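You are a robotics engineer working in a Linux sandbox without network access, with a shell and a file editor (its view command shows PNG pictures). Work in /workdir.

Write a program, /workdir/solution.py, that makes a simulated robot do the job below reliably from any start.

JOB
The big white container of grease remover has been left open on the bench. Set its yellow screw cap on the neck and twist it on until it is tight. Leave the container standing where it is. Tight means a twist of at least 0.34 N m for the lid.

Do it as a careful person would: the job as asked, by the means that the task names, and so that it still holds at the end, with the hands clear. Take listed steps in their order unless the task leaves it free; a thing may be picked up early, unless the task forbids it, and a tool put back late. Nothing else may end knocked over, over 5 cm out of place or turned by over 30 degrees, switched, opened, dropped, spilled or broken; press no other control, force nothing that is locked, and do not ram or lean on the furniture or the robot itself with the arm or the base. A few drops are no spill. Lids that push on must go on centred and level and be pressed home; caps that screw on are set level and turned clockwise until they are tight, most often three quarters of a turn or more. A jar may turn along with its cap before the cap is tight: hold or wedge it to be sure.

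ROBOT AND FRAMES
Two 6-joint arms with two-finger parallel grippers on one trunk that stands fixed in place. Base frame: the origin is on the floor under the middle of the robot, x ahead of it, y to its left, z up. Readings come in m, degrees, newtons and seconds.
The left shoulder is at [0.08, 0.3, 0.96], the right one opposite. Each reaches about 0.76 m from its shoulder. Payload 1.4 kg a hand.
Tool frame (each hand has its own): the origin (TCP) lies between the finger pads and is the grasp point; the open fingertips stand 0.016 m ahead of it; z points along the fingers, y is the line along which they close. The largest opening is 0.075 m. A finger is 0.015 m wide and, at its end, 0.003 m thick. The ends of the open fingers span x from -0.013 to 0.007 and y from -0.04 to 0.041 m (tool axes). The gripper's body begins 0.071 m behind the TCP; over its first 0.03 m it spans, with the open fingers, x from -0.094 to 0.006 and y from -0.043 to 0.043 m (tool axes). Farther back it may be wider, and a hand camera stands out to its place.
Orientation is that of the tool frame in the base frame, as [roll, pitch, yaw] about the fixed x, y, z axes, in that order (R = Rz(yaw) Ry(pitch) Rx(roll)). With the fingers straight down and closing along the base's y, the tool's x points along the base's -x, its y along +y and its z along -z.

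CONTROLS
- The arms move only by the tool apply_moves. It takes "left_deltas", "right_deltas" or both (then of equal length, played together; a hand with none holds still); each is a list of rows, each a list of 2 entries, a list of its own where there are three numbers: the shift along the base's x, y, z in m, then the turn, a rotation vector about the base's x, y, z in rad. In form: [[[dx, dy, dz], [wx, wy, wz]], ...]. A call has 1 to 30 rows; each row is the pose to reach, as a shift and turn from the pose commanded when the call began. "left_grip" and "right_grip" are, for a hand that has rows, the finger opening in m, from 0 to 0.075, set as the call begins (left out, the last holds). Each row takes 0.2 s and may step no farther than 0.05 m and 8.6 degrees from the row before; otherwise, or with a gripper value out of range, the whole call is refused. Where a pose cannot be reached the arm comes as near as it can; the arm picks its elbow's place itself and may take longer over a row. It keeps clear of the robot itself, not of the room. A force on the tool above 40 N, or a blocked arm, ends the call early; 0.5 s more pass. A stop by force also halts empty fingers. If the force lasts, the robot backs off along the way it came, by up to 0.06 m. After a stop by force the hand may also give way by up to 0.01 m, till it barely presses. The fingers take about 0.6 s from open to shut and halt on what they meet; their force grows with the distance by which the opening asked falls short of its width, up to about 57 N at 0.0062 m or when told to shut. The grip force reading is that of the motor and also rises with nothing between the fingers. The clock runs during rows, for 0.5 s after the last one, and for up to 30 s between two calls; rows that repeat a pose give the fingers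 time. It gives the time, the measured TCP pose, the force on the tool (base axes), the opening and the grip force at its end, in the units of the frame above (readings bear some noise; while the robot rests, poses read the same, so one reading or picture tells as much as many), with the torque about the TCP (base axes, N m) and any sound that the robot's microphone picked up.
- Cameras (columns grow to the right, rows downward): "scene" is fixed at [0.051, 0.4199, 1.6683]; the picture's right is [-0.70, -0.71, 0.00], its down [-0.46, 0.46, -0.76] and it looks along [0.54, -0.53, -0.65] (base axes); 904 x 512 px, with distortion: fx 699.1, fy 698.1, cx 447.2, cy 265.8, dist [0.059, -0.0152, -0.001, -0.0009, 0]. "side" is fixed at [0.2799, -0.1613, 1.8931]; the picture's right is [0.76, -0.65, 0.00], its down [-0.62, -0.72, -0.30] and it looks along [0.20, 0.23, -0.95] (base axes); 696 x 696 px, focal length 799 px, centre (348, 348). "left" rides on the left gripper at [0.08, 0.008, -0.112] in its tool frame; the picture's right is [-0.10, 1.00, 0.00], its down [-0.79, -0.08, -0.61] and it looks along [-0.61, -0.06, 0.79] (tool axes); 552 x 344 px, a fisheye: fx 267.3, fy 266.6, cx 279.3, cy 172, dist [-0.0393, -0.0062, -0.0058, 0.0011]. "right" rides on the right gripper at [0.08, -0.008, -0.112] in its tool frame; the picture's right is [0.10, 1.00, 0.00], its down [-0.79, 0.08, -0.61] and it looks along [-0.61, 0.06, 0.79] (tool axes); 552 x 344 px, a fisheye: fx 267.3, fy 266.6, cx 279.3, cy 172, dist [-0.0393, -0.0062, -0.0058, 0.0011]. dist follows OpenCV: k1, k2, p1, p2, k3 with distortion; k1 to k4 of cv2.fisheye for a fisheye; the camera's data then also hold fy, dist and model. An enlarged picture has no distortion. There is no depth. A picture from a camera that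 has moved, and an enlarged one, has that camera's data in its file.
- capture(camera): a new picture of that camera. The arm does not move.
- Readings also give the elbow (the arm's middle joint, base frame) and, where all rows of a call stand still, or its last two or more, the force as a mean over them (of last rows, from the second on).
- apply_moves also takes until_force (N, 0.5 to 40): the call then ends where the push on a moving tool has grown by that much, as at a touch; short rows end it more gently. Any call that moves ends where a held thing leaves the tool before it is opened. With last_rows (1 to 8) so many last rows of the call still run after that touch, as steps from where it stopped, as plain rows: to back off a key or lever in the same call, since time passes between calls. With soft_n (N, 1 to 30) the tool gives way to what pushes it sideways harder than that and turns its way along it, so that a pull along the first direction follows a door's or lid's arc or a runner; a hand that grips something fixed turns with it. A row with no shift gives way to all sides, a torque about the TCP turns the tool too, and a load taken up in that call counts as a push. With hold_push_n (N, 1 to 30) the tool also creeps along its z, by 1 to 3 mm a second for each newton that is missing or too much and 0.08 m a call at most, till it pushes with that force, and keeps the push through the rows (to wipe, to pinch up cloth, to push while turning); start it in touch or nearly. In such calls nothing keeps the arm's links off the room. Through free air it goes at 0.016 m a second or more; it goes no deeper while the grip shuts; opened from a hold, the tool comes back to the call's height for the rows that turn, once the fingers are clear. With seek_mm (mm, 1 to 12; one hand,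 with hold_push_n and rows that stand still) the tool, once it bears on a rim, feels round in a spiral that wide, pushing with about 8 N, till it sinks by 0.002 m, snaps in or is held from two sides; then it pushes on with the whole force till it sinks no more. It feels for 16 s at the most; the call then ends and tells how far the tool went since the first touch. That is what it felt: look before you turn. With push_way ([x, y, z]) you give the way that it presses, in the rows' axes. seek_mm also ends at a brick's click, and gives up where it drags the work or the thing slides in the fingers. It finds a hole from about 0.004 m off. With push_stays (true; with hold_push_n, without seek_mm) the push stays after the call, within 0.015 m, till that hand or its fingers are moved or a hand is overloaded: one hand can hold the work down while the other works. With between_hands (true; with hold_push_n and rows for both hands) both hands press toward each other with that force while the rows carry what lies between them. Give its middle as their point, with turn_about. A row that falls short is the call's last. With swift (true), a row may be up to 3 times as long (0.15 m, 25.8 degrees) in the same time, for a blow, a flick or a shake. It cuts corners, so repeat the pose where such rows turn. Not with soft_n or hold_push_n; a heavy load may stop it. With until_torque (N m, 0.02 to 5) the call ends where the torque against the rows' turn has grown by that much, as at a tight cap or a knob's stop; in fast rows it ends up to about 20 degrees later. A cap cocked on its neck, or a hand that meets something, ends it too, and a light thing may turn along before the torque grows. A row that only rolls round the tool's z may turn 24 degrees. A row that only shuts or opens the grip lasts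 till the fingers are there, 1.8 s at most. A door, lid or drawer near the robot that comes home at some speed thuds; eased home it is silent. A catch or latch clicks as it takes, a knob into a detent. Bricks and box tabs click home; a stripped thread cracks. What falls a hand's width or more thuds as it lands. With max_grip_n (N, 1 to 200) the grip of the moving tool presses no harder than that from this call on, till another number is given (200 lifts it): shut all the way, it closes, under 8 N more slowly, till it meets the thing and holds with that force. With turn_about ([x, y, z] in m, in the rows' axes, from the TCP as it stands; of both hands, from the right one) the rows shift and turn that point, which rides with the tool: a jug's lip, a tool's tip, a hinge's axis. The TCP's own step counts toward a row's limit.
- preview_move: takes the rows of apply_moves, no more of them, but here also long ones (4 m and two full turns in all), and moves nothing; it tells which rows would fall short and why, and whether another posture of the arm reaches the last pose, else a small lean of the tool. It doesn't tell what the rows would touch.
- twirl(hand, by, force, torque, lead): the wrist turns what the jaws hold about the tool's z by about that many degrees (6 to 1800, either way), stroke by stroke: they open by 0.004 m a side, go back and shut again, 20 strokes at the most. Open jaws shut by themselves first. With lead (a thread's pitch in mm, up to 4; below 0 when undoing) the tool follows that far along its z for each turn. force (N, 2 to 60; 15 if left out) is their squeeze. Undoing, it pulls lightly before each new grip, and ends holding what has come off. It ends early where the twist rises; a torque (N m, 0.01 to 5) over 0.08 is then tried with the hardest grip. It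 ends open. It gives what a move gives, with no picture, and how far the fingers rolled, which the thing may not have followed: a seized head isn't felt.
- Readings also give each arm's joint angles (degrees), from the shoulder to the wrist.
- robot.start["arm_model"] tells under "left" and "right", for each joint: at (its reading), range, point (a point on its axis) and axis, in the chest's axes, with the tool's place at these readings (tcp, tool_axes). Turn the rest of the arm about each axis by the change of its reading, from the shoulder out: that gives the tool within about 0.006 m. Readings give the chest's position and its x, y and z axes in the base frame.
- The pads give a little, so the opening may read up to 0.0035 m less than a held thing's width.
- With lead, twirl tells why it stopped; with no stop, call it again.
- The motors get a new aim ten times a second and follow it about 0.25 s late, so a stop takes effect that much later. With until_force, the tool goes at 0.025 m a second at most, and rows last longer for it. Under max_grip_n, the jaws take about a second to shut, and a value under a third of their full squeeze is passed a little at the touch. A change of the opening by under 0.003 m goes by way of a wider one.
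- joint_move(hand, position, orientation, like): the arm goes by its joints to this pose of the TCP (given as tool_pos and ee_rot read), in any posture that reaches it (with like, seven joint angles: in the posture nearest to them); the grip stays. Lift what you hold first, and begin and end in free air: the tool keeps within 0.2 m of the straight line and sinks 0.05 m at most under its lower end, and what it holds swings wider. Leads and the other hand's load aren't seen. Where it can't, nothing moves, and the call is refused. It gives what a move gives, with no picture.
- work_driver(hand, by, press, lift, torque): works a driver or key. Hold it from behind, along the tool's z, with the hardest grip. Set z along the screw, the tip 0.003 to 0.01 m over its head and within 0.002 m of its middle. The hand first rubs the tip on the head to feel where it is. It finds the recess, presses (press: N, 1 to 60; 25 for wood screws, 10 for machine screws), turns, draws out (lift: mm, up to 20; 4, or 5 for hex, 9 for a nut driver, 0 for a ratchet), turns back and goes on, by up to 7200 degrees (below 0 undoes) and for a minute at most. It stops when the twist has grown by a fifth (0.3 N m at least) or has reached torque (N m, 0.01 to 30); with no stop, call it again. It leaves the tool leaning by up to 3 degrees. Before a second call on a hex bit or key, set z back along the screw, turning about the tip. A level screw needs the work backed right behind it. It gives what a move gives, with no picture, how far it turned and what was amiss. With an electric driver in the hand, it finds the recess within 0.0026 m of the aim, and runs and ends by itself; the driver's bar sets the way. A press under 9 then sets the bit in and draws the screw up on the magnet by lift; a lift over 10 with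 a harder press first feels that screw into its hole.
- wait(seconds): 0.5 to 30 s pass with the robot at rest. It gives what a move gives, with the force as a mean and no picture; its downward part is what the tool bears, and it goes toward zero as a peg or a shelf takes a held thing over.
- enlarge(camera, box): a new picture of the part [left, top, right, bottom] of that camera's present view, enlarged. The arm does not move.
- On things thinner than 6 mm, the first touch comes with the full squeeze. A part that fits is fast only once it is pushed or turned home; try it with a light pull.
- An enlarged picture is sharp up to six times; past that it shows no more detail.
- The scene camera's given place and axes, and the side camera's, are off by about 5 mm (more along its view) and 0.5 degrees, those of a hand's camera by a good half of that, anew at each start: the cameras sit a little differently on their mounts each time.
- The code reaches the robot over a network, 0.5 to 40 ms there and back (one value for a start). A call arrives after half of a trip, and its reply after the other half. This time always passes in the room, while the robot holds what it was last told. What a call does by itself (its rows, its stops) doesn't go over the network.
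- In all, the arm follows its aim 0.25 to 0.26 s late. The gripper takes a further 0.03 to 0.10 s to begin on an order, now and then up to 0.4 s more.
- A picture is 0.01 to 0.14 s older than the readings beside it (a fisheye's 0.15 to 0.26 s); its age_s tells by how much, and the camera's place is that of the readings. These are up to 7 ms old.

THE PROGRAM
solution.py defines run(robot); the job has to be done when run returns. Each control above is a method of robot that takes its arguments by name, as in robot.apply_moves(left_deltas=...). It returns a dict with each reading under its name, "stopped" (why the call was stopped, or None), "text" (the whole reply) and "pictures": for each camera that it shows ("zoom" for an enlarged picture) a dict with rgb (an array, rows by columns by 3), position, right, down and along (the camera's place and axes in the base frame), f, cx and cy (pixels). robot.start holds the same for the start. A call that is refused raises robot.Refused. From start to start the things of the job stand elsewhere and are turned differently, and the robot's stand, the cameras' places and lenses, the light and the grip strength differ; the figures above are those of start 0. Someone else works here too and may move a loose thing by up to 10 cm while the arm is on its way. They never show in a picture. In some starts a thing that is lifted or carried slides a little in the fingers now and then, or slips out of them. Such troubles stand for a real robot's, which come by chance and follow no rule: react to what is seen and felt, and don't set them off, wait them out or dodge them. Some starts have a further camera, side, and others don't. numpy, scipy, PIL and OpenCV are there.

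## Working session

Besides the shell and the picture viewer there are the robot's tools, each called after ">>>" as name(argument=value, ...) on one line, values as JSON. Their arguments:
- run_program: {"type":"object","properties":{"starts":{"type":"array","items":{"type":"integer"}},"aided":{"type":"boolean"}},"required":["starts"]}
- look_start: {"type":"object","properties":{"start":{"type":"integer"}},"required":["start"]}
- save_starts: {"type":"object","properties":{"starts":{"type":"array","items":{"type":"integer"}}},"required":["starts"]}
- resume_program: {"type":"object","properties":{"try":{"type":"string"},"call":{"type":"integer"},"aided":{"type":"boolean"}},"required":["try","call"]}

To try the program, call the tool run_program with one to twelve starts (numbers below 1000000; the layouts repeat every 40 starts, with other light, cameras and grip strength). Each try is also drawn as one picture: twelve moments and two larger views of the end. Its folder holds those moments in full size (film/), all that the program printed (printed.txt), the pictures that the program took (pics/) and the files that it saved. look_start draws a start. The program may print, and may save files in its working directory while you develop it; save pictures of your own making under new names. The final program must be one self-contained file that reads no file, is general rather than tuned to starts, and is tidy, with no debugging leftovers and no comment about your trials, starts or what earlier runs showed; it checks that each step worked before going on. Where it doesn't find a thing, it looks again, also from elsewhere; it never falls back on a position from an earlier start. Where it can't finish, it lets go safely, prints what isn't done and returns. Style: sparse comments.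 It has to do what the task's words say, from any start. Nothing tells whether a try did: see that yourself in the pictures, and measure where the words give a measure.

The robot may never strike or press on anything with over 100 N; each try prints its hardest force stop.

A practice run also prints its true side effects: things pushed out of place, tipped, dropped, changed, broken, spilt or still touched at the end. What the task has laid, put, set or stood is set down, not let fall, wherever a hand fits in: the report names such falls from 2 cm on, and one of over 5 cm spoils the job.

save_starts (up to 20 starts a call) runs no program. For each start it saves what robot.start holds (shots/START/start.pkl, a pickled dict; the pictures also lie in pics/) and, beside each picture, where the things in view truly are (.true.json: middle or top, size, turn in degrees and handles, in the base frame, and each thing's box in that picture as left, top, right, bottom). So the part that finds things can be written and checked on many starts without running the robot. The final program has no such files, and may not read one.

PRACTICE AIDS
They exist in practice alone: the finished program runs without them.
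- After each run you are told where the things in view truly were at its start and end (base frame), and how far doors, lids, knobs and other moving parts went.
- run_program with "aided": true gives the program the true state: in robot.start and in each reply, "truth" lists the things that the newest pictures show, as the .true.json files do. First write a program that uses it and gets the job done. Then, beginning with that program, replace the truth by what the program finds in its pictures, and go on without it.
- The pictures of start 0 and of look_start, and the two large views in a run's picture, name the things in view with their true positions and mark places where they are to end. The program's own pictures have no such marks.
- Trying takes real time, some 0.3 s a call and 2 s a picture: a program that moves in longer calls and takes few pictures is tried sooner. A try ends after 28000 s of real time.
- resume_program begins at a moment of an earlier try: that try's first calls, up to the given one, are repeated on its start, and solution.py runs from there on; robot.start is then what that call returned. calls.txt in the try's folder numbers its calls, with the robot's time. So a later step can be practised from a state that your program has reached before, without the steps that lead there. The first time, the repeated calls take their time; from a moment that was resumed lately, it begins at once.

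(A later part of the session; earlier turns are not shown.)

View /workdir/runs/050_start400886/film.png

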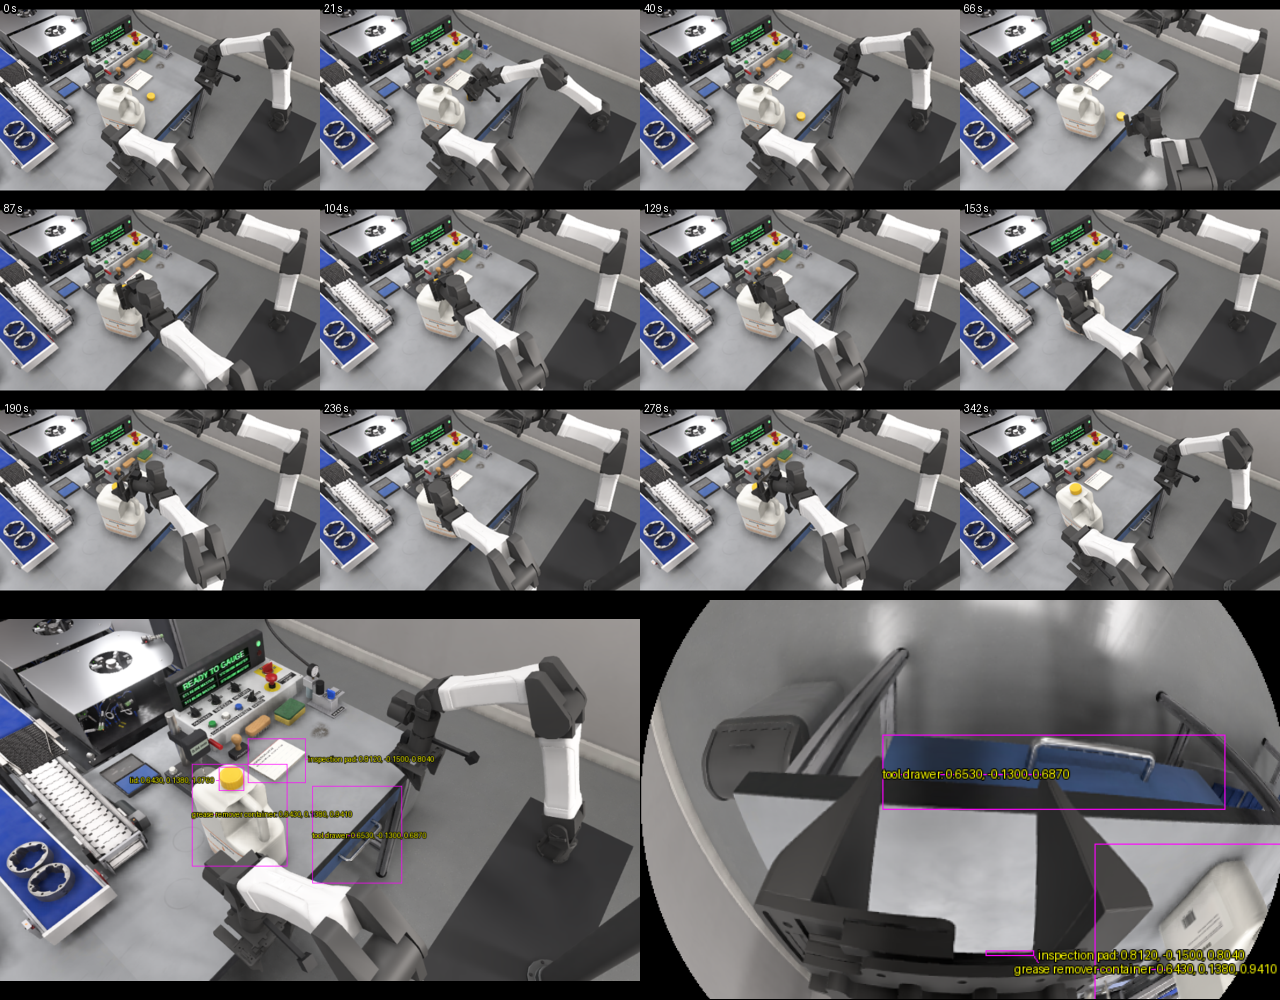

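```bash
cd /workdir; sed -n 1,60p solution.py; echo ...; sed -n 1255,1624p solution.py
```

```text
"""Screw the yellow cap onto the grease remover container.

The neck is too high and far for a grip from above, so the cap is held from the side. The hand
camera then hangs below the fingers, which is why the cap is first set down near the bench's edge.
The free hand's camera watches the neck while the cap is seated; it is then turned stroke by stroke.
"""
from contextlib import suppress
from functools import cached_property

import cv2
import numpy as np
from scipy.ndimage import map_coordinates, maximum_filter
from scipy.optimize import least_squares
from scipy.spatial import ConvexHull
from scipy.spatial.transform import Rotation

UP = np.array([0.0, 0.0, 1.0])
BENCH_Z = 0.80
MOUTH_Z = BENCH_Z + 0.271
NECK_RADIUS = 0.021
CAP_RADIUS = 0.024
CAP_HEIGHT = 0.022
CAP_ON_BENCH = BENCH_Z + CAP_HEIGHT / 2
CAP_ON_THREAD = 0.023  # the cap's middle above the mouth where it first meets the thread
CAP_SEATED = 0.007  # and where it has slid down over it
WIDE_OPEN = 0.075
GRIP_FORCE = 45
TIGHT = 0.34


class Trouble(Exception):
    """The job cannot go on."""


class Setback(Exception):
    """A step went wrong; it is worth looking again and starting over."""


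def norm(v):
    return np.linalg.norm(v, axis=-1)


def unit(v):
    return v / (norm(v)[..., None] + 1e-12)


def rot(vector):
    return Rotation.from_rotvec(vector).as_matrix()


def rotvec(matrix):
    return Rotation.from_matrix(matrix.reshape(-1, 3, 3)).as_rotvec().reshape(matrix.shape[:-1])


def turn_between(a, b):
    axis = np.cross(a, b)
    return rot(unit(axis) * np.arctan2(norm(axis), a @ b))


def heading(degrees):
...
        fit = CapFit(views, guess, axis, reach, 4.0)
        clear = [view for view, share in zip(views, fit.shares) if share > 0.1]
        if len(clear) < len(views):  # a blocked view only adds stray edges
            fit = CapFit(clear, guess, axis, reach, 4.0)
        return fit


AIMED_TWIST = TIGHT + 0.1  # allows for the readings' friction
PRESS = 4.8  # N; keeps the container from turning along


class Turner:
    """Turns the seated cap stroke by stroke. The hand's camera finds it at both ends of each."""

    def __init__(self, scout, arm):
        self.scout, self.arm = scout, arm
        _, self.pitch, self.first, self.last = turning_plan(scout.room, arm, 0.003)
        if self.first - self.last < 12:
            raise Setback("the hand has no room to turn the cap")
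        self.ends = np.array([scout.room.mouth + CAP_SEATED * UP] * 2)
        self.idle = self.twist = self.best = self.turned = 0.0
        self.strained = 0.0  # degrees turned since the twist began to rise
        self.press = PRESS

    def centre(self, yaw):
        """Where the arm's model has the cap at this yaw; an error at the wrist moves it along an arc."""
        last, first, now = np.exp(1j * np.radians([self.last, self.first, yaw]))
        share, span = (now - last) / (first - last), self.ends[1] - self.ends[0]
        return self.ends[0] + share.real * span + share.imag * np.cross(UP, span)

    def sweep(self, yaw, up=0.0):
        start = self.arm.yaw()
        yaws = np.linspace(start, yaw, int(abs(yaw - start) / 6) + 2)[1:]
        self.arm.glide(*[sighting_pose(self.centre(at) + up * UP, at, self.pitch) for at in yaws], turn=7.5)

    def sight(self, end):
        for up, reach in ((0.0, 0.012), (0.012, 0.02)):
            self.sweep((self.last, self.first)[end], up)
            fit = self.scout.own_view(self.arm, self.ends[end], reach=reach)
            if fit.share > 0.55:
                self.ends[end] = fit.centre
                return
        raise Setback("the cap is not seen on the neck")

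    def gauge_friction(self):
        """The twist that the joints' friction shows in a stroke with open fingers."""
        self.sight(1)
        twists = []
        for yaw in np.linspace(self.first, self.last, 8)[1:]:
            self.sweep(yaw)
            twists.append(self.arm.reading("moment")[2])
        self.idle = np.mean(twists)

    def grip(self):
        arm = self.arm
        self.sight(0)
        for _ in range(3):
            self.sight(1)
            arm.glide(grip_pose(self.ends[1], self.first, self.pitch), step=0.012)
            arm.trim_height(self.ends[1, 2])
            if abs(arm.pose()[0][2] - self.ends[1, 2]) < 0.006:
                arm.shut()
                if arm.holds_cap() and abs(arm.pose()[0][2] - self.ends[1, 2]) < 0.008:
                    return
                arm.open()
        raise Setback("the fingers get no good grip on the cap")

    def stroke(self, after_stop):
        """Grip, press, turn and let go; tells whether the cap would turn no further."""
        arm, before = self.arm, self.ends[1].copy()
        self.grip()
        container_slides = after_stop and norm((self.ends[1] - before)[:2]) > 0.004
        place, axes = arm.pose()
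        hold = (self.ends[1] - place) @ axes
        shift, hold = -hold[1] * axes[:, 1], hold * [1, 0, 1]
        yaw = start = arm.yaw()
        twists, stuck = [0.0, 0.0], False
        try:
            arm.follow([arm.posture()], (self.press, 0.0))
            while yaw > self.last and not stuck:
                step = min(3 if self.twist > 0.12 else 6, yaw - self.last + 0.5)
                yaw -= step
                axes = tool_axes(yaw, self.pitch) @ rot([0, 0, np.arcsin(arm.pose()[1][2, 1])])
                arm.glide((self.centre(yaw) + shift - axes @ hold, axes), turn=7.5, effort=(self.press, self.twist))
                twists.append(arm.reading("moment")[2] - self.idle)
                self.twist = np.clip(0.3 * self.twist + 0.7 * twists[-1], 0, 0.7)
                self.best = max(self.best, np.mean(twists[-3:]), np.mean(twists[-2:]) - 0.04, twists[-1] * container_slides)
                runs_free = max(twists[-2:]) < 0.14 and len(twists) > 3
                self.strained = 0.0 if runs_free else self.strained + step * (self.strained > 0 or twists[-1] > 0.2)
                stuck = self.best > AIMED_TWIST or self.strained > 31
        except Setback:  # an arm that trails its aim too far is stopped as blocked
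            self.press *= 0.75
        self.turned += start - arm.yaw()
        arm.relax()
        arm.open()
        return stuck

    def tighten(self):
        """Tells whether the cap took a tight cap's twist. A sudden stop is tried again in a fresh grip;
        after a long rise, more turning would only take the container along."""
        self.gauge_friction()
        stops = 0
        for _ in range(30):
            stops = stops + 1 if self.stroke(stops > 0) else 0
            if stops == 2 or (stops and self.strained > 14):
                return self.best > TIGHT + 0.04
            if self.turned > 720 or self.press < 0.4 * PRESS:
                break
            self.best = 0.0
        return False


ATTEMPTS = 7


class Job:
    def __init__(self, robot):
        self.body, self.room = Body(robot), Room()
        self.arms = [Arm(self.body, side) for side in ("left", "right")]
        self.scout = Scout(self.body, self.room, self.arms)
        self.busy, self.hold = None, None  # the arm that is at the cap, and its hold while it carries it
        self.capper, self.seated, self.tight, self.twist = self.arms[0], False, False, 0.0

    def approach(self, arm, true, guess, reach, doubt=0.0025):
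        """Sight the cap with the arm's own camera, from higher up if need be, and set the arm right by it."""
        for extra in (0.0, 0.005, 0.01):
            if extra:
                place, axes = arm.pose()
                arm.glide((place + 0.012 * UP - 0.012 * axes[:, 2], axes))
            fit = self.scout.own_view(arm, guess, reach=reach + extra)
            if fit.share > 0.6 and norm(fit.centre - guess) < 1.3 * (reach + extra):
                return arm.calibrate(fit, true, doubt)
        raise Setback("the cap is not where it was seen")

    def take(self, arm, cap):
        arm.shut()
        if not arm.holds_cap():
            raise Setback("the fingers missed the cap")
        self.hold, self.room.cap = Hold(arm, cap, UP), None

    def check_hold(self):
        arm = self.hold.arm
        self.body.settle()
        if not arm.holds_cap():
            raise Setback("the cap slipped from the fingers")
        fit = self.scout.own_view(arm, *self.hold.cap())
        if fit.ok:
            self.hold = Hold(arm, fit.centre, fit.axis)

    def pick(self, arm, yaw, pitch):
        scout, seen = self.scout, self.room.cap
        scout.travel(arm, arm.reach(*viewing_pose(seen, yaw, pitch, FAR)))
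        scout.check_jug()
        scout.check_cap()
        doubt = 0.0025 if scout.caps else 0.03
        cap = self.approach(arm, seen, seen, 0.05, doubt)
        self.busy = arm
        arm.glide(viewing_pose(cap, yaw, pitch, NEAR))
        cap = self.approach(arm, seen, cap, 0.015, doubt)
        arm.glide(grip_pose(cap, yaw, pitch, 0.008, 0.014), grip_pose(cap, yaw, pitch), step=0.012, settle=1)
        place, axes = self.lift(arm, cap, pitch)
        cap = place + axes @ self.hold.centre
        if np.abs((grip_pose(cap, yaw, pitch)[0] - place) @ axes)[[0, 2]].max() > 0.006:
            arm.glide((place + 0.02 * UP, axes), (place, axes), step=0.012, settle=1)
            self.hold, self.room.cap = None, cap
            arm.open()
            arm.glide(grip_pose(cap, yaw, pitch), settle=1)
            self.lift(arm, cap, pitch)
        scout.check_jug()

    def lift(self, arm, cap, pitch):
        """Grip the cap, lift it and see how it sits; gives the pose in which it was gripped."""
        self.take(arm, cap)
        place, axes = arm.pose()
        arm.glide((place + 0.02 * UP, axes), (place + carrying_height(pitch) * UP, axes))
        self.check_hold()
        return place, axes

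    def carry(self, goal):
        arm = self.hold.arm
        arm.swing(level_route(self.room, arm, arm.pose(), goal, self.scout.other_balls(arm)))
        self.check_hold()

    def set_down(self, spot, yaw):
        arm = self.hold.arm
        self.carry(self.hold.pose(yaw, spot + carrying_height(self.hold.pitch) * UP))
        arm.glide(*[self.hold.pose(yaw, spot + up * UP) for up in (0.02, 0.004, -0.002)], step=0.012)
        self.hold, self.room.cap = None, spot
        self.let_go(arm)

    def let_go(self, arm):
        """Open the fingers, back away from the cap and go to rest."""
        if arm is self.busy:
            arm.relax()
            arm.open()
            place, axes = arm.pose()
            away = [(place - back * axes[:, 2] + up * UP, axes) for back, up in ((0.02, 0.01), (0.08, 0.025))]
            arm.follow(arm.line(away)[0])
            self.busy = None
        self.scout.travel(arm, arm.rest)
        if arm.reading("grip_width") < 0.07:
            arm.open()

    def put_back(self):
        """Return the cap in the hand to a free place on the bench."""
        room, arm = self.room, self.hold.arm
        arm.relax()
        cap = self.hold.cap()[0]
        if norm(cap - room.mouth) < 0.07:
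            place, axes = arm.pose()
            lifted = place + max(MOUTH_Z + CAP_ON_THREAD + 0.03 - cap[2], 0.02) * UP
            arm.follow(arm.line([(lifted, axes), (lifted - 0.08 * heading(arm.yaw()), axes)])[0])
        self.check_hold()
        with suppress(Setback):
            self.scout.check_jug()
        spots = edge_spots(room)
        merit, yaws, _ = best_grips(room, arm, spots, [self.hold.pitch])
        best = np.argmax(merit - 0.05 * norm(spots - cap))
        self.set_down(spots[best], yaws[best])

    def withdraw(self):
        for arm in sorted(self.arms, key=lambda arm: arm is self.busy):
            if self.hold and self.hold.arm is arm and arm.holds_cap():
                self.put_back()
            self.let_go(arm)
            arm.offset = np.zeros(6)
        self.hold = None

    def ready_cap(self):
        """Choose the capping arm, and its pitch and yaw for a side grip; the cap may have to be moved first."""
        for enough in (0.085, 0.055, 0.02):
            self.capper, level, yaw = side_grip_plan(self.room, self.arms, enough)
            if yaw is not None:
                return self.capper, level, yaw
            arm, pitch, yaw, spot, spot_yaw = staging_plan(self.room, self.arms, self.capper, level)
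            self.pick(arm, yaw, pitch)
            self.set_down(spot, spot_yaw)
            self.scout.survey()
        raise Setback("the cap does not come to lie where it can be gripped")

    def set_cap_on(self):
        room, scout = self.room, self.scout
        arm, pitch, yaw = self.ready_cap()
        facing = arm.facing(room.mouth)
        standoff = standoff_pose(room.mouth, facing, pitch)
        lifted = grip_pose(room.cap, yaw, pitch, up=carrying_height(pitch))
        route = level_route(room, arm, lifted, standoff, scout.other_balls(arm))
        stroke = arm.solve(*grip_pose(room.mouth, facing + np.array([-30, 0, 30]), pitch))[0]
        viewing = arm.solve(*viewing_pose(room.cap, yaw, pitch, FAR))[0]
        scout.post_watch(scout.other(arm), facing, arm.balls(np.vstack([route[::3], stroke, viewing])))
        self.pick(arm, yaw, pitch)
        self.carry(standoff)
        scout.check_neck()
        self.seat(facing)

    def sight_held_cap(self, hold, reach=0.012):
        """The hold as the cameras round the neck have it, which makes up for the arm's own errors."""
        self.body.settle()
        if not hold.arm.holds_cap():
            raise Setback("the cap slipped from the fingers")
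        fit = self.scout.all_views(*hold.cap(), reach)
        if not fit.ok or fit.error > 0.016:
            raise Setback("the cap in the hand is not clearly seen")
        return Hold(hold.arm, fit.centre, fit.axis)

    def seat(self, yaw):
        """Set the cap level on the neck, and rock it round under a light push till it slides down."""
        arm, mouth, ways = self.hold.arm, self.room.mouth, heading(yaw + np.array([0, 90]))

        def pose(up, out=(0, 0), lean=(0, 0)):
            """For the cap so many mm over the thread, shifted (mm) and leant (degrees) ahead and left."""
            centre = mouth + (CAP_ON_THREAD + 0.001 * up) * UP + 0.001 * np.dot(out, ways)
            return hold.pose(yaw, centre, unit(UP + np.radians(lean) @ ways))

        def offset():
            return self.sight_held_cap(hold, 0.02).cap()[0] - mouth

        hold = self.hold
        try:
            hold = self.sight_held_cap(hold, 0.03)
        except Setback:  # high over the neck, more cameras see it
            self.check_hold()
            arm.glide(pose(34))
            hold = self.sight_held_cap(hold, 0.03)
        for attempt in range(5):
            for up in (16, 8, 8, 8, 8):
                arm.glide(pose(up))
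                hold = self.sight_held_cap(hold)
                if up == 8 and norm((hold.cap()[0] - mouth)[:2]) < 0.0013:
                    break
            arm.glide(pose(2), pose(-5), pose(-12))
            for push in (8, 12, 16):
                height = offset()[2]
                if height < CAP_SEATED + 0.007 or (push > 8 and height > CAP_ON_THREAD - 0.002):
                    break
                ring = heading(np.linspace(0, 360 * (-1)**attempt, 13))[:, :2]
                arm.glide(*[pose(-push, -way * [3, 5 if push == 8 else 2], 4 * way) for way in ring], pose(-push - 6))
            if push == 16 or height < CAP_SEATED + 0.007:
                arm.glide(pose(-16), effort=(1.5, 0))
                if (np.abs(offset() - CAP_SEATED * UP) < 0.0035).all():
                    arm.relax()
                    arm.open()
                    self.hold, self.seated = None, True
                    return
            arm.glide(pose(0), pose(16))
            self.check_hold()
        raise Setback("the cap does not go over the neck")

    def reach_for_cap(self):
        """Bring the open fingers of the better placed hand round the cap on the neck."""
        room = self.room
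        arm = max(self.arms, key=lambda arm: capping_plan(room, arm)[0])
        true, yaw, pitch = room.mouth + CAP_SEATED * UP, arm.facing(room.mouth), turning_plan(room, arm, 0.003)[1]
        self.scout.travel(arm, arm.reach(*grip_pose(true, yaw, pitch, 0.09, 0.02)))
        cap = self.approach(arm, true, true, 0.05)
        self.busy = arm
        arm.glide(grip_pose(cap, yaw, pitch, 0.045, 0.012))
        cap = self.approach(arm, true, cap, 0.015)
        arm.glide(grip_pose(cap, yaw, pitch), step=0.012)
        if not self.seated:
            arm.trim_height(cap[2])
            self.take(arm, cap)
            raise Setback("the cap does not sit right on the neck")

    def tighten(self):
        arm, true = self.busy, self.room.mouth + CAP_SEATED * UP
        turner, cap = Turner(self.scout, arm), arm.pose()[0]
        arm.glide(sighting_pose(cap, arm.yaw(), turner.pitch), step=0.012)
        self.approach(arm, true, cap, 0.02)
        self.tight, self.twist = turner.tighten(), turner.best
        if not self.tight and turner.turned > 720:
            self.seated = False
            raise Setback("the cap does not take the thread")
        if not self.tight:
            raise Trouble("the cap does not take the full twist")
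        self.let_go(arm)

    def work(self):
        self.scout.survey()
        if not self.room.capped:
            self.seated = self.tight = False
            self.set_cap_on()
            self.tighten()
        elif not self.tight:
            self.reach_for_cap()
            self.tighten()
        else:
            return True
        return False


def run(robot):
    job = Job(robot)
    while sum(arm.setbacks for arm in job.arms) < ATTEMPTS:
        try:
            job.withdraw()
            if job.work():
                print(f"Done: the cap is on the container, tightened to about {job.twist:.2f} N m.")
                return
        except Setback as setback:
            job.capper.setbacks += 1
            print(f"Setback: {setback}.")
        except (Trouble, robot.Refused) as trouble:
            print(f"Giving up: {trouble}.")
            break
    for _ in range(2):
        with suppress(Setback, robot.Refused):
            job.withdraw()
    if not job.tight:
        print("Not done: the cap is", "on the neck but not tight." if job.seated else "not screwed on.")
```

```bash
cd /workdir; ls dev; cat dev/build.py; cut -c1-220 runs/050_start400886/calls.txt | sed -n 100,305p
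```

```text
40_cap_old.py
40_cap_v2.py
V.py
build.py
capfit0.py
common.py
e1.py
e10.py
e2.py
e3.py
e4.py
e5.py
e6.py
e7.py
e8.py
e9.py
ends_049.png
f_blind.py
f_fault.py
f_look.py
f_noside.py
final_a.py
final_b.py
final_c.py
final_d.py
hooks.py
kin.py
m14.py
m_a.png
m_b.png
m_side.png
mont.py
obs0.py
pics.py
plan1.py
ramp.py
show.sh
src_old_1
sub.py
summ.py
t1.py
t10.py
t11.py
t12.py
t13.py
t14.py
t15.py
t16.py
t17.py
t18.py
t19.py
t2.py
t20.py
t21.py
t22.py
t23.py
t24.py
t25.py
t26.py
t27.py
t28.py
t29.py
t3.py
t30.py
t31.py
t32.py
t33.py
t34.py
t4.py
t40.py
t41.py
t42.py
t5.py
t6.py
t7.py
t8.py
t9.py
v.png
v1.png
v2.png
x1.py
x2.py
x3.py
x4.py
x5.py
x6.py
x7.py
xarm.py
xhand.py
xlib.py
import glob, sys, re
parts = [open(f).read().rstrip('\n') for f in sorted(glob.glob('/workdir/src/*.py'))]
text = '\n\n\n'.join(parts) + '\n'
if 'final' in sys.argv:
    text = ''.join(l for l in text.splitlines(True) if not l.rstrip().endswith('# DEV'))
else:
    text += open('/workdir/dev/hooks.py').read()
    for extra in sys.argv[1:]:
        text += '\n\n' + open(extra).read()
compile(text, 'solution.py', 'exec')
open('/workdir/solution.py', 'w').write(text)
print(len(text.splitlines()), 'lines')
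100 108.1 s enlarge
101 109.6 s apply_moves
102 110.6 s wait
103 110.6 s enlarge
104 110.6 s enlarge
105 110.6 s enlarge
106 112.8 s apply_moves
107 113.8 s wait
108 113.8 s enlarge
109 113.8 s enlarge
110 113.8 s enlarge
111 115.9 s apply_moves
112 116.9 s wait
113 116.9 s enlarge
114 117.0 s enlarge
115 117.0 s enlarge
116 119.0 s apply_moves
117 120.0 s wait
118 120.0 s enlarge
119 120.0 s enlarge
120 120.0 s enlarge
121 122.5 s apply_moves
122 123.5 s wait
123 123.5 s enlarge
124 123.5 s enlarge
125 123.5 s enlarge
126 128.3 s apply_moves
127 129.3 s wait
128 129.3 s enlarge
129 129.3 s enlarge
130 129.3 s enlarge
131 131.4 s apply_moves
132 132.4 s wait
133 132.5 s enlarge
134 132.5 s enlarge
135 132.5 s enlarge
136 134.5 s apply_moves
137 135.4 s apply_moves
138 137.0 s apply_moves
139 138.0 s wait
140 138.0 s capture
141 138.2 s enlarge
142 140.6 s apply_moves
143 141.6 s wait
144 141.6 s capture
145 141.8 s enlarge
146 143.5 s apply_moves
147 145.1 s apply_moves
148 146.6 s apply_moves
149 148.1 s apply_moves
150 149.7 s apply_moves
151 151.2 s apply_moves
152 152.7 s apply_moves
153 154.1 s apply_moves
154 155.1 s wait
155 155.1 s capture
156 155.3 s enlarge
157 158.6 s apply_moves
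158 159.6 s wait
159 159.6 s capture
160 159.9 s enlarge
161 161.6 s apply_moves
162 162.6 s wait
163 164.1 s apply_moves
164 165.4 s apply_moves
165 166.7 s apply_moves
166 168.1 s apply_moves
167 169.4 s apply_moves
168 170.8 s apply_moves
169 172.1 s apply_moves
170 173.5 s apply_moves
171 174.9 s apply_moves
172 176.2 s apply_moves
173 177.5 s apply_moves
174 178.9 s apply_moves
175 180.2 s apply_moves
176 181.9 s apply_moves
177 182.8 s apply_moves
178 184.2 s apply_moves
179 185.2 s wait
180 185.2 s capture
181 185.4 s enlarge
182 188.9 s apply_moves
183 189.9 s wait
184 189.9 s capture
185 190.1 s enlarge
186 191.8 s apply_moves
187 192.8 s wait
188 194.3 s apply_moves
189 195.6 s apply_moves
190 196.9 s apply_moves
191 198.3 s apply_moves
192 199.6 s apply_moves
193 200.9 s apply_moves
194 202.3 s apply_moves
195 203.7 s apply_moves
196 205.0 s apply_moves
197 206.3 s apply_moves
198 207.7 s apply_moves
199 209.0 s apply_moves
200 210.3 s apply_moves
201 212.1 s apply_moves
202 213.0 s apply_moves
203 214.3 s apply_moves
204 215.3 s wait
205 215.3 s capture
206 215.5 s enlarge
207 218.7 s apply_moves
208 219.7 s wait
209 219.8 s capture
210 219.9 s enlarge
211 221.6 s apply_moves
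212 222.6 s wait
213 224.1 s apply_moves
214 225.4 s apply_moves
215 226.7 s apply_moves
216 228.1 s apply_moves
217 229.4 s apply_moves
218 230.7 s apply_moves
219 232.1 s apply_moves
220 233.4 s apply_moves
221 234.7 s apply_moves
222 236.0 s apply_moves
223 237.4 s apply_moves
224 238.7 s apply_moves
225 240.0 s apply_moves
226 241.8 s apply_moves
227 242.7 s apply_moves
228 244.0 s apply_moves
229 245.0 s wait
230 245.0 s capture
231 245.2 s enlarge
232 248.4 s apply_moves
233 249.4 s wait
234 249.5 s capture
235 249.6 s enlarge
236 251.3 s apply_moves
237 252.3 s wait
238 253.8 s apply_moves
239 255.1 s apply_moves
240 256.5 s apply_moves
241 257.8 s apply_moves
242 259.1 s apply_moves
243 260.5 s apply_moves
244 261.8 s apply_moves
245 263.2 s apply_moves
246 264.6 s apply_moves
247 265.9 s apply_moves
248 267.2 s apply_moves
249 268.6 s apply_moves
250 269.9 s apply_moves
251 271.6 s apply_moves
252 272.5 s apply_moves
253 273.8 s apply_moves
254 274.8 s wait
255 274.9 s capture
256 275.0 s enlarge
257 278.2 s apply_moves
258 279.3 s wait
259 279.3 s capture
260 279.4 s enlarge
261 281.1 s apply_moves
262 282.1 s wait
263 283.6 s apply_moves
264 284.9 s apply_moves
265 286.2 s apply_moves
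266 287.6 s apply_moves
267 288.9 s apply_moves
268 290.2 s apply_moves
269 291.6 s apply_moves
270 293.0 s apply_moves
271 294.7 s apply_moves
272 295.6 s apply_moves
273 298.1 s apply_moves
274 299.2 s wait
275 299.2 s capture
276 299.3 s enlarge
277 302.6 s apply_moves
278 303.6 s wait
279 303.6 s capture
280 303.8 s enlarge
281 305.4 s apply_moves
282 306.5 s wait
283 308.0 s apply_moves
284 309.3 s apply_moves
285 310.6 s apply_moves
286 312.0 s apply_moves
287 313.3 s apply_moves
288 314.6 s apply_moves
289 316.0 s apply_moves
290 317.3 s apply_moves
291 318.6 s apply_moves
292 320.4 s apply_moves
293 321.3 s apply_moves
294 327.8 s apply_moves
295 329.7 s apply_moves
296 330.9 s apply_moves
297 331.8 s apply_moves
298 332.5 s apply_moves
299 334.8 s apply_moves
300 340.1 s apply_moves
301 342.0 s apply_moves
```

```bash
cd /workdir; ls src; cat dev/hooks.py; grep -n "# DEV" src/*.py | cut -c1-260; sed -n 555,895p solution.py
```

```text
10_base.py
20_view.py
30_neck.py
35_jug.py
40_cap.py
50_arm.py
60_room.py
70_plan.py
75_scout.py
78_turn.py
80_job.py


np.set_printoptions(precision=4, suppress=True, linewidth=220)
TRUTH = {}
CALLS = [0]


_print, _file = print, open("log.txt", "a")


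def note(*a, **k):
    _print(*a, file=_file, flush=True)


def print(*a, **k):
    note(*a)
    _print(*a)


def angle_between(a, b):
    return np.degrees(np.arctan2(norm(np.cross(a, b)), a @ b))


def log(*a):
    note("  >", *a)


def _take(reply):
    for t in reply.get("truth", []) or []:
        TRUTH[t["name"].split()[0]] = t


def _true():
    L, J = TRUTH.get("lid"), TRUTH.get("grease")
    if not L or not J:
        return ""
    d = np.array(L["centre"]) - np.r_[J["centre"][:2], MOUTH_Z]
    where = f"rel{np.round(d * 1e3).astype(int).tolist()}" if norm(d) < 0.1 else f"{L['centre']}"
    return f"lid {where} y{L['yaw']} t{L['tilt']} jug{J['centre'][:2]} y{J['yaw']} t{J['tilt']}".replace(", ", " ")


def _ypr(R):
    return np.degrees([np.arctan2(-R[0, 1], R[1, 1]), np.arctan2(-R[2, 2], -R[2, 0]), np.arcsin(R[2, 1])]).round(1)


def _dev(self, arguments=None):
    o = self.readings
    _take(self.robot.start) if not TRUTH else None
    _take(o)
    if arguments is None:
        return
    h = "left" if "left_deltas" in arguments else "right"
    R = Rotation.from_euler("xyz", o[h + "_ee_rot"], degrees=True).as_matrix()
    note(f"t{o['time_s']:.0f} {h[0]} n{len(arguments[h + '_deltas'])} {np.array(o[h + '_tool_pos'])} {_ypr(R)} F{np.round(o[h + '_contact_force']).astype(int)} Mz{o[h + '_moment'][2]:.2f} w{o[h + '_grip_width'] * 1e3:.1f} {_true()}",
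          o.get("stopped") or "", o.get("heard") or "", *[o[k] for k in o if "out of reach" in k], flush=True)


Body.dev = _dev


def log_own(job, arm, fit):
    p, R = arm.pose()
    yaw = _ypr(R)[0]
    F = np.column_stack([heading(yaw), heading(yaw + 90), UP])
    log("own", arm.side, fit.ok, round(fit.share, 2), fit.centre, "d", ((fit.centre - p) @ F * 1e3).round(1), "tilt", np.degrees(fit.axis @ F)[:2].round(1))


def log_held(job, fit, views, guess, axis):
    log("held", fit.ok, np.round(getattr(fit, "shares", 0), 2), ((fit.centre - job.room.mouth) * 1e3).round(1), "tilt", np.degrees(fit.axis)[:2].round(1),
        round(angle_between(fit.axis, UP), 1), "err", round(fit.error * 1e3, 2), "surprise", ((fit.centre - guess) * 1e3).round(1), round(angle_between(axis, fit.axis), 1), _true())
    tiles = []
    for view in views:
        u, v = view.project(fit.centre)
        h = 0.05 / view.pixel_size(fit.centre)
        k = 300 / (2 * h)
        im = cv2.warpAffine(view.rgb, np.array([[k, 0, -k * (u - h)], [0, k, -k * (v - h)]]), (300, 300), flags=cv2.INTER_AREA)
        hull = view.project(fit.centre + CAP_PROFILE[:, None, :1] * circle(fit.axis, 64) + CAP_PROFILE[:, None, 1:] * fit.axis).reshape(-1, 2)
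        for pts, col in ((cv2.convexHull(hull.astype(np.float32))[:, 0], (255, 0, 0)), (view.project(job.room.mouth + NECK_RADIUS * circle(UP, 40)), (0, 0, 255))):
            for q in (pts - [u - h, v - h]) * k:
                cv2.circle(im, (int(round(q[0])), int(round(q[1]))), 1, col, -1)
        tiles.append(im)
    CALLS[0] += 1
    if tiles:
        cv2.imwrite(f"held_{CALLS[0]:02d}.png", np.hstack(tiles)[:, :, ::-1])


import pickle


class Counting:
    def __init__(self, robot, count=0):
        self._robot, self.count = robot, count

    def __getattr__(self, name):
        thing = getattr(self._robot, name)
        if name in ("apply_moves", "wait", "capture", "enlarge"):
            def call(**k):
                self.count += 1
                return thing(**k)
            return call
        return thing


def checkpoint(job, name, **extra):
    job.body.still = False
    job.body.settle()
    robot, readings = job.body.robot, job.body.readings
    for v in job.body.latest.values():
        v.edge_maps = {}
        vars(v).pop('colours', None), vars(v).pop('yellow', None)
    seen = {}

    def enc(o):
        if isinstance(o, (Job, Body, Room, Arm, Scout, Hold, View)):
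            if id(o) not in seen:
                seen[id(o)] = None
                seen[id(o)] = (type(o).__name__, {k: enc(v) for k, v in vars(o).items() if k not in ("robot", "readings")})
            return ("@", id(o))
        if isinstance(o, list):
            return [enc(v) for v in o]
        if isinstance(o, dict):
            return {k: enc(v) for k, v in o.items()}
        return o
    root = enc(job)
    pickle.dump([root, seen, extra, robot.count, dict(TRUTH)], open(f"{name}.pkl", "wb"))
    log("checkpoint", name, "call", robot.count)


def restore(robot, path):
    root, seen, extra, count, truth = pickle.load(open(path, "rb"))
    TRUTH.update(truth)
    made = {k: object.__new__(globals()[cls]) for k, (cls, _) in seen.items()}

    def dec(o):
        if isinstance(o, tuple) and len(o) == 2 and isinstance(o[0], str) and o[0] == "@":
            return made[o[1]]
        if isinstance(o, list):
            return [dec(v) for v in o]
        if isinstance(o, dict):
            return {k: dec(v) for k, v in o.items()}
        return o
    for k, (_, d) in seen.items():
        vars(made[k]).update(dec(d))
    job = dec(root)
    job.body.robot, job.body.readings = Counting(robot, count), robot.start
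    return job, extra
src/50_arm.py:12:        self.dev(arguments)  # DEV
src/50_arm.py:18:            self.dev()  # DEV
src/50_arm.py:129:        log("calibrate", self.side, ((true - fit.centre) * 1e3).round(1), np.degrees(self.offset).round(1), misfit(change)[:5].round(1))  # DEV
src/75_scout.py:33:        log("neck", camera, centre, axis, round(found, 2))  # DEV
src/75_scout.py:39:            log("jug", camera, round(score, 2), mouth, YAWS[by_yaw.argmax()], capped)  # DEV
src/75_scout.py:74:                log("survey", room.edge, room.mouth, room.yaw, room.capped, room.cap, self.eyes)  # DEV
src/75_scout.py:111:            log("shift", step)  # DEV
src/75_scout.py:171:        log_own(self, arm, fit)  # DEV
src/75_scout.py:181:            views = clear  # DEV
src/75_scout.py:183:        log_held(self, fit, views, guess, axis)  # DEV
src/78_turn.py:11:        log("turning", self.pitch, self.first, self.last)  # DEV
src/78_turn.py:47:        log("idle", np.array(twists))  # DEV
src/78_turn.py:86:                log("twist", round(twists[-1], 2), round(self.twist, 2), round(self.strained))  # DEV
src/78_turn.py:92:        log("stroke", self.turned, self.best, self.strained, stuck)  # DEV
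src/80_job.py:52:            log("regrip", grip_pose(cap, yaw, pitch)[0] - place)  # DEV
src/80_job.py:122:            log("plan", self.capper.side, level, yaw)  # DEV
src/80_job.py:126:            log("stage", arm.side, pitch, yaw, spot, spot_yaw)  # DEV
src/80_job.py:145:        checkpoint(self, "standoff", yaw=facing)  # DEV
src/80_job.py:196:                    checkpoint(self, "seated")  # DEV
src/80_job.py:230:        self.scout.all_views(true)  # DEV
src/80_job.py:247:    robot = Counting(robot)  # DEV
        self.latest[camera].moved(turn, shift)


JOINTS = [0, 1, 3, 4, 5, 6]
EASE = 4
STIFFNESS = np.array([80.0, 80.0, 80.0, 10.0, 10.0, 10.0])  # N m per radian
# Balls (x, y, z, radius in the tool frame) round the open fingers, the camera and the gripper's body.
FINGER_BALLS = [[x, y * side, z, r] for side in (1, -1) for x, y, z, r in
                ([-0.003, 0.036, 0.008, 0.008], [-0.008, 0.036, -0.015, 0.011], [-0.018, 0.034, -0.045, 0.016])]
CAMERA_BALLS = [[0.085, 0, -0.118, 0.018], [0.055, 0, -0.118, 0.008], [0.03, 0, -0.118, 0.008]]
PALM_BALLS = [[x, y, -0.09, 0.022] for x in (-0.018, -0.072) for y in (-0.026, 0.026)] + [[-0.043, 0, -0.135, 0.042]]
HAND_BALLS = np.array(FINGER_BALLS + CAMERA_BALLS + PALM_BALLS)
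BALL_RADII = np.r_[HAND_BALLS[:, 3], [0.045] * 9]
BEHIND_FINGERS = np.arange(len(BALL_RADII)) >= len(FINGER_BALLS)


def eased(path):
    """The path after its first point, begun and ended slowly so that the arm does not ring."""
    at = np.cumsum(np.convolve(np.ones(len(path) - 1), np.ones(EASE) / EASE))
    return np.column_stack([np.interp(at, np.arange(len(path)), column) for column in path.T])


class Arm:
    """One arm's kinematics, and moves that allow for the friction in its soft joints."""

    def __init__(self, body, side):
        start = body.robot.start
        model = start["arm_model"][side]
        chest, frame = np.array(start["chest position"]), np.array(start["chest axes"])
        self.body, self.side = body, side
        self.zero = np.radians(model["at"])[JOINTS]
        self.range = np.radians(model["range"])[JOINTS]
        self.safe_range = self.range + np.radians([3, -3])
        self.safe_range[2, 0] = np.radians(32)  # a straighter elbow makes the arm jump
        self.points = np.array(model["point"])[JOINTS] @ frame + chest
        self.axes = unit(np.array(model["axis"])[JOINTS] @ frame)
        self.tcp = np.array(model["tcp"]) @ frame + chest
        self.tool = Rotation.from_matrix((np.array(model["tool_axes"]) @ frame).T).as_matrix()
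        self.offset = np.zeros(6)  # true joint angles less those read
        self.bias = np.radians([0, 0.1, 0.08, 0.03, 0, 0])  # angles read less those aimed at
        self.rest = self.aim = self.posture()
        self.effort = np.zeros(2)  # the downward push and the clockwise twist that the aim provides for
        self.setbacks = 0
        place, axes = self.read_pose()
        camera = View(start["pictures"][side])
        self.lens, self.lens_axes = (camera.pos - place) @ axes, axes.T @ camera.axes

    @property
    def limits(self):
        return self.safe_range + self.offset[:, None]

    def reading(self, name):
        return np.array(self.body.readings[f"{self.side}_{name}"], float)

    def read_pose(self):
        return self.reading("tool_pos"), Rotation.from_euler("xyz", self.reading("ee_rot"), degrees=True).as_matrix()

    def posture(self):
        return self.solve(*self.read_pose(), np.radians(self.reading("joint angles"))[JOINTS], self.range)[0] + self.offset

    def pose(self):
        return self.forward(self.posture())[:2]

    def look(self):
        self.body.settle()
        (read_place, read_axes), (place, axes) = self.read_pose(), self.pose()
        turn = axes @ read_axes.T
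        self.body.corrections[self.side] = turn, place - turn @ read_place
        return self.body.look(self.side)

    def calibrate(self, fit, true, doubt):
        """Find the joint offsets by which the cap that the hand's camera has seen stands upright at true."""
        q = self.posture()
        place, axes = self.forward(q)[:2]
        point, way = (fit.centre - place) @ axes, fit.axis @ axes
        tilt_sd = np.radians(0.5 + 10 * max(0.92 - fit.share, 0))

        def misfit(change):
            tcp, tool = self.forward(q + change)[:2]
            return np.r_[(tcp + tool @ point - true) / [doubt, doubt, 0.0005], (tool @ way)[:2] / tilt_sd,
                         change / np.radians([1, 1, 1.5, 2.5, 2, 2.5])]

        change = least_squares(misfit, np.zeros(6)).x
        self.offset = self.offset + change
        tcp, tool = self.forward(q + change)[:2]
        return tcp + tool @ point

    def holds_cap(self):
        return abs(self.reading("grip_width") - 2 * CAP_RADIUS + 0.002) < 0.005 and self.reading("gripper_force") > 8

    def facing(self, point):
        return bearing(point - self.points[0])

    def yaw(self):
        return bearing(self.pose()[1][:, 1] @ rot(UP * np.pi / 2))

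    def forward(self, q):
        """TCP, tool axes, joint points and joint axes, for one posture or many."""
        turn, shift = np.eye(3) + np.zeros(q.shape[:-1] + (1, 1)), 0.0
        points, axes = [], []
        for point, axis, angle in zip(self.points, self.axes, np.moveaxis(q - self.zero, -1, 0)):
            points.append(turn @ point + shift)
            axes.append(turn @ axis)
            cross, angle = np.cross(np.eye(3), axis), np.asarray(angle)[..., None, None]
            turn = turn @ (np.eye(3) + np.sin(angle) * cross + (1 - np.cos(angle)) * (cross @ cross))
            shift = points[-1] - turn @ point
        return turn @ self.tcp + shift, turn @ self.tool, np.stack(points, -2), np.stack(axes, -2)

    def solve(self, place, axes, seed=np.radians([0, 40, 75, 0, 90, 0]), limits=None):
        """Postures for tool poses, and whether each is reached."""
        low, high = (self.limits if limits is None else limits).T
        q = seed + np.zeros(np.broadcast_shapes(place.shape[:-1], axes.shape[:-2]) + (1,))
        for _ in range(30):
            tcp, tool, points, ways = self.forward(q)
            miss = np.concatenate([place - tcp, 0.2 * rotvec(axes @ np.swapaxes(tool, -1, -2))], -1)
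            if norm(miss).max() < 2e-5:
                break
            rates = np.concatenate([np.cross(ways, tcp[..., None, :] - points), 0.2 * ways], -1)
            step = np.linalg.solve(rates @ np.swapaxes(rates, -1, -2) + 1e-5 * np.eye(6), rates @ miss[..., None])[..., 0]
            q = np.clip(q + step * 0.35 / np.maximum(np.abs(step).max(-1, keepdims=True), 0.35), low, high)
        return q, norm(miss) < 0.001

    def reach(self, place, axes):
        q, reached = self.solve(place, axes)
        if not reached:
            raise Setback(f"a pose is out of the {self.side} arm's reach")
        return q

    def solve_near(self, places, axes):
        """Postures for a row of poses; where one is out of reach, the hand's pitch gives way."""
        q, reached = self.solve(places, axes, self.posture())
        for dip in sorted(np.r_[-12:0, 1:13], key=abs):
            if reached.all():
                break
            left = np.flatnonzero(~reached)
            q[left], reached[left] = self.solve(places[left], axes[left] @ rot([0, np.radians(dip), 0]), q[left])
        return q, reached.all()

    def balls(self, q):
        tcp, tool, points, _ = self.forward(q)
        hand = tcp[..., None, :] + HAND_BALLS[:, :3] @ np.swapaxes(tool, -1, -2)
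        chain = points[..., [1, 2, 2, 2, 2, 3, 4, 4, 1], :], points[..., [2, 3, 3, 3, 3, 4, 5, 5, 2], :]
        share = np.array([0.75, 0, 0.25, 0.5, 0.75, 0, 0, 0.7, 0.4])[:, None]
        return np.concatenate([hand, chain[0] * (1 - share) + chain[1] * share], -2)

    def slack(self, q):
        lever = norm((self.forward(q)[0] - self.points[1])[:2])
        return np.radians([0.17, 0.15 + 1.03 * lever, 0.46, 0.28, 0.26, 0.26])

    def send(self, aims, **options):
        rows, last = [], self.aim
        for aim in aims:
            places, axes = self.forward(np.array([last, aim]))[:2]
            count = int(max(norm(places[1] - places[0]) / 0.042, norm(rotvec(axes[1] @ axes[0].T)) / np.radians(7.8))) + 1
            rows += list(np.linspace(last, aim, count + 1)[1:])
            last = aim
        for first in range(0, len(rows), 30):
            part = rows[first:first + 30]
            places, axes = self.forward(np.array([self.aim] + part))[:2]
            deltas = np.stack([places[1:] - places[0], rotvec(axes[1:] @ axes[0].T)], 1)
            reply = self.body.move(**{f"{self.side}_deltas": deltas.tolist()}, **options)
            self.aim = part[-1]
            fault = reply["stopped"] or next((key for key in reply if "out of reach" in key), None)
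            if fault:
                self.aim, self.effort = self.posture() - self.offset, np.zeros(2)
                raise Setback(fault)

    def strain(self, q, effort):
        """How far the soft joints must be aimed past a posture to push down and twist clockwise."""
        tcp, _, points, ways = self.forward(q)
        return -(effort[0] * np.cross(ways, tcp - points) + effort[1] * ways)[:, 2] / STIFFNESS

    def follow(self, path, effort=(0.0, 0.0)):
        """Lead the joints through these postures, aiming past each by the slack that friction leaves."""
        last = self.posture()
        path = eased(np.vstack([last, path]))
        lead = self.aim - self.strain(last, self.effort) - (last - self.offset - self.bias)
        aims = []
        for q, share in zip(path, np.linspace(0, 1, len(path) + 1)[1:]):
            slack = self.slack(q)
            way = np.clip((q - last) / np.radians(0.12), -1, 1)
            lead = slack * way + (1 - np.abs(way)) * np.clip(lead + last - q, -slack, slack)
            aims.append(q - self.offset - self.bias + lead + self.strain(q, self.effort + share * (effort - self.effort)))
            last = q
        self.effort = np.array(effort, float)
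        self.send(np.clip(aims, *(self.safe_range + np.radians([-2, 2])).T))

    def relax(self, change=0.0):
        """Aim the joints at where they stand, or that little way from it."""
        aim = self.posture() - self.offset - self.bias + change + self.slack(self.posture()) * np.sign(change)
        count = 2 + int(self.effort[0])
        self.effort = np.zeros(2)
        self.send(np.linspace(self.aim, aim, count + 1)[1:])

    def trim_height(self, height):
        """Set the TCP's height by the wrist, which is far more exact than the joints before it."""
        for _ in range(4):
            self.body.settle()
            tcp, _, points, ways = self.forward(self.posture())
            if abs(height - tcp[2]) < 0.003:
                return
            self.relax(np.eye(6)[3] * (height - tcp[2]) / np.cross(ways[3], tcp - points[3])[2])

    def swing(self, path):
        """A long move through free air; where it ends tells how the joints hang."""
        self.follow(path)
        miss = self.posture() - path[-1]
        if np.abs(miss).max() > np.radians(6):
            raise Setback(f"the {self.side} arm did not arrive")
        self.bias = self.bias + 0.6 * miss

    def line(self, poses, step=0.02, turn=5.0):
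        """Postures along straight lines from here through the poses, and whether all are reached."""
        place, axes = self.pose()
        places, turns = [], []
        for goal, goal_axes in poses:
            spin = rotvec(goal_axes @ axes.T)
            count = int(max(norm(goal - place) / step, np.degrees(norm(spin)) / turn)) + 1
            shares = np.linspace(0, 1, count + 1)[1:, None]
            places.append(place + shares * (goal - place))
            turns.append(rot(shares * spin) @ axes)
            place, axes = goal, goal_axes
        return self.solve_near(np.vstack(places), np.vstack(turns))

    def glide(self, *poses, step=0.02, turn=5.0, settle=0, effort=(0.0, 0.0)):
        path, reached = self.line(poses, step, turn)
        if not reached:
            raise Setback(f"a pose is out of the {self.side} arm's reach")
        self.follow(path, effort)
        for _ in range(settle):
            if norm(self.pose()[0] - poses[-1][0]) > 0.002:
                self.follow(path[-1:])

    def open(self):
        self.send([self.aim], **{f"{self.side}_grip": WIDE_OPEN})

    def shut(self):
        self.send([self.aim], **{f"{self.side}_grip": 0.0}, max_grip_n=GRIP_FORCE)


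class Hold:
    """Where the cap sits in a hand, in the tool's frame."""

    def __init__(self, arm, centre, axis):
        place, axes = arm.pose()
        self.arm, self.centre, self.axis = arm, (centre - place) @ axes, axis @ axes
        self.pitch = np.degrees(np.arctan2(-self.axis[2], -self.axis[0]))

    def cap(self):
        place, axes = self.arm.pose()
        return place + axes @ self.centre, axes @ self.axis

    def pose(self, yaw, centre, axis=UP):
        """The tool's pose that puts the cap at this centre, along this axis."""
        axes = tool_axes(yaw, self.pitch)
        axes = turn_between(axes @ self.axis, axis) @ axes
        return centre - axes @ self.centre, axes


JUG_FACES = [ConvexHull(part).equations for part in
             JUG_PARTS[:3] + [np.vstack([rounded_level(z, -0.022, 0.022, 0.022, 0.022) for z in (0.25, 0.285)])]]


def corner_gap(*outside):
    outside = np.stack(outside, -1)
    return norm(np.maximum(outside, 0)) + np.minimum(outside.max(-1), 0)


class Room:
    """Where the bench's edge, the container and the cap were last seen."""

    def __init__(self):
        self.edge, self.mouth, self.yaw, self.capped, self.cap = 0.44, None, 0.0, False, None

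    def fixed_gaps(self, balls):
        """Free space from the bench, its drawer's handle, the gear to its sides and the robot's trunk."""
        x, y, z = np.moveaxis(balls - BENCH_Z * UP, -1, 0)
        ahead = self.edge - x
        return np.array([corner_gap(ahead, z), corner_gap(ahead - 0.033, z + 0.087),
                         corner_gap(ahead + 0.08, 0.4 - np.abs(y), z - 0.14),
                         corner_gap(x - 0.1, np.abs(y) - 0.16)]) - BALL_RADII

    def bench_gap(self, balls):
        return self.fixed_gaps(balls).min(0)

    def jug_gap(self, balls, radii=BALL_RADII):
        if self.mouth is None:
            return (corner_gap(self.edge - balls[..., 0], balls[..., 2] - MOUTH_Z - 0.02) - radii).min(-1)
        local = (balls - self.mouth) @ rot(UP * np.radians(self.yaw))
        gaps = corner_gap(norm(local[..., :2]) - 0.105, local[..., 2] - 0.015)
        close = gaps < 0.1
        gaps[close] = np.min([(local[close] @ faces[:, :3].T + faces[:, 3]).max(-1) for faces in JUG_FACES], 0)
        return (gaps - radii).min(-1)

    def gaps(self, balls, others):
        """Free space from each kind of obstacle, a row for each."""
        from_robot = balls[..., :len(HAND_BALLS), 0].min(-1) - 0.2
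        gaps = [*self.fixed_gaps(balls).min(-1), self.jug_gap(balls), arm_gap(balls, others), from_robot]
        if self.cap is not None:
            gaps.append((norm(balls - self.cap) - BALL_RADII - CAP_RADIUS).min(-1))
        return np.array(gaps)


def arm_gap(balls, others):
    """Free space between postures' balls and those of the other arm in one posture or several."""
    others = others.reshape(-1, 3)
    apart = np.sqrt(np.maximum((balls**2).sum(-1)[..., None] + (others**2).sum(-1) - 2 * balls @ others.T, 0))
    return (apart - BALL_RADII[:, None] - np.resize(BALL_RADII, len(others))).min((-1, -2)) - 0.01


def joint_line(arm, start, goal):
    places = arm.forward(np.array([start, goal]))[0]
    count = int(max(np.abs(goal - start).max() / np.radians(5), norm(places[1] - places[0]) / 0.03)) + 2
    return np.linspace(start, goal, count + 1)[1:]


def free_route(room, arm, goal, others):
    """Postures from here to a goal that keep clear of everything, by way of one more if need be."""
    start = arm.posture()
    ends = room.gaps(arm.balls(np.array([start, goal])), others)
    rng = np.random.default_rng(0)
    drawn_back = (start + goal) / 2 + np.radians([0, -25, 20, 0, 0, 0])
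    scatter = rng.normal(size=(300, 6)) * np.radians([20, 20, 22, 25, 20, 15])
    best, best_via, least = None, (start + goal) / 2, np.inf
    for fresh in (drawn_back + scatter[80:], scatter[:0]):
        vias = np.clip(np.vstack([best_via, best_via + 0.5 * scatter[:80], fresh]), *arm.limits.T)
        lengths = norm(vias - start) + norm(vias - goal)
        for length, via in zip(np.sort(lengths), vias[np.argsort(lengths)]):
            if length > least:
                break
            path = np.vstack([joint_line(arm, start, via), joint_line(arm, via, goal)])
            leeway = np.minimum(ends[:, :1] + 0.03 * norm(path - start), ends[:, 1:] + 0.03 * norm(path - goal)) - 0.004
            gap = room.gaps(arm.balls(path), others)
            cost = length + 40 * np.maximum(np.minimum(0.06, leeway) - gap, 0).max()
            if cost < least and (gap > np.minimum(0.02, leeway)).all():
                best, best_via, least = path, via, cost
    if best is None:
        raise Setback(f"the {arm.side} arm finds no free way")
    return best
```

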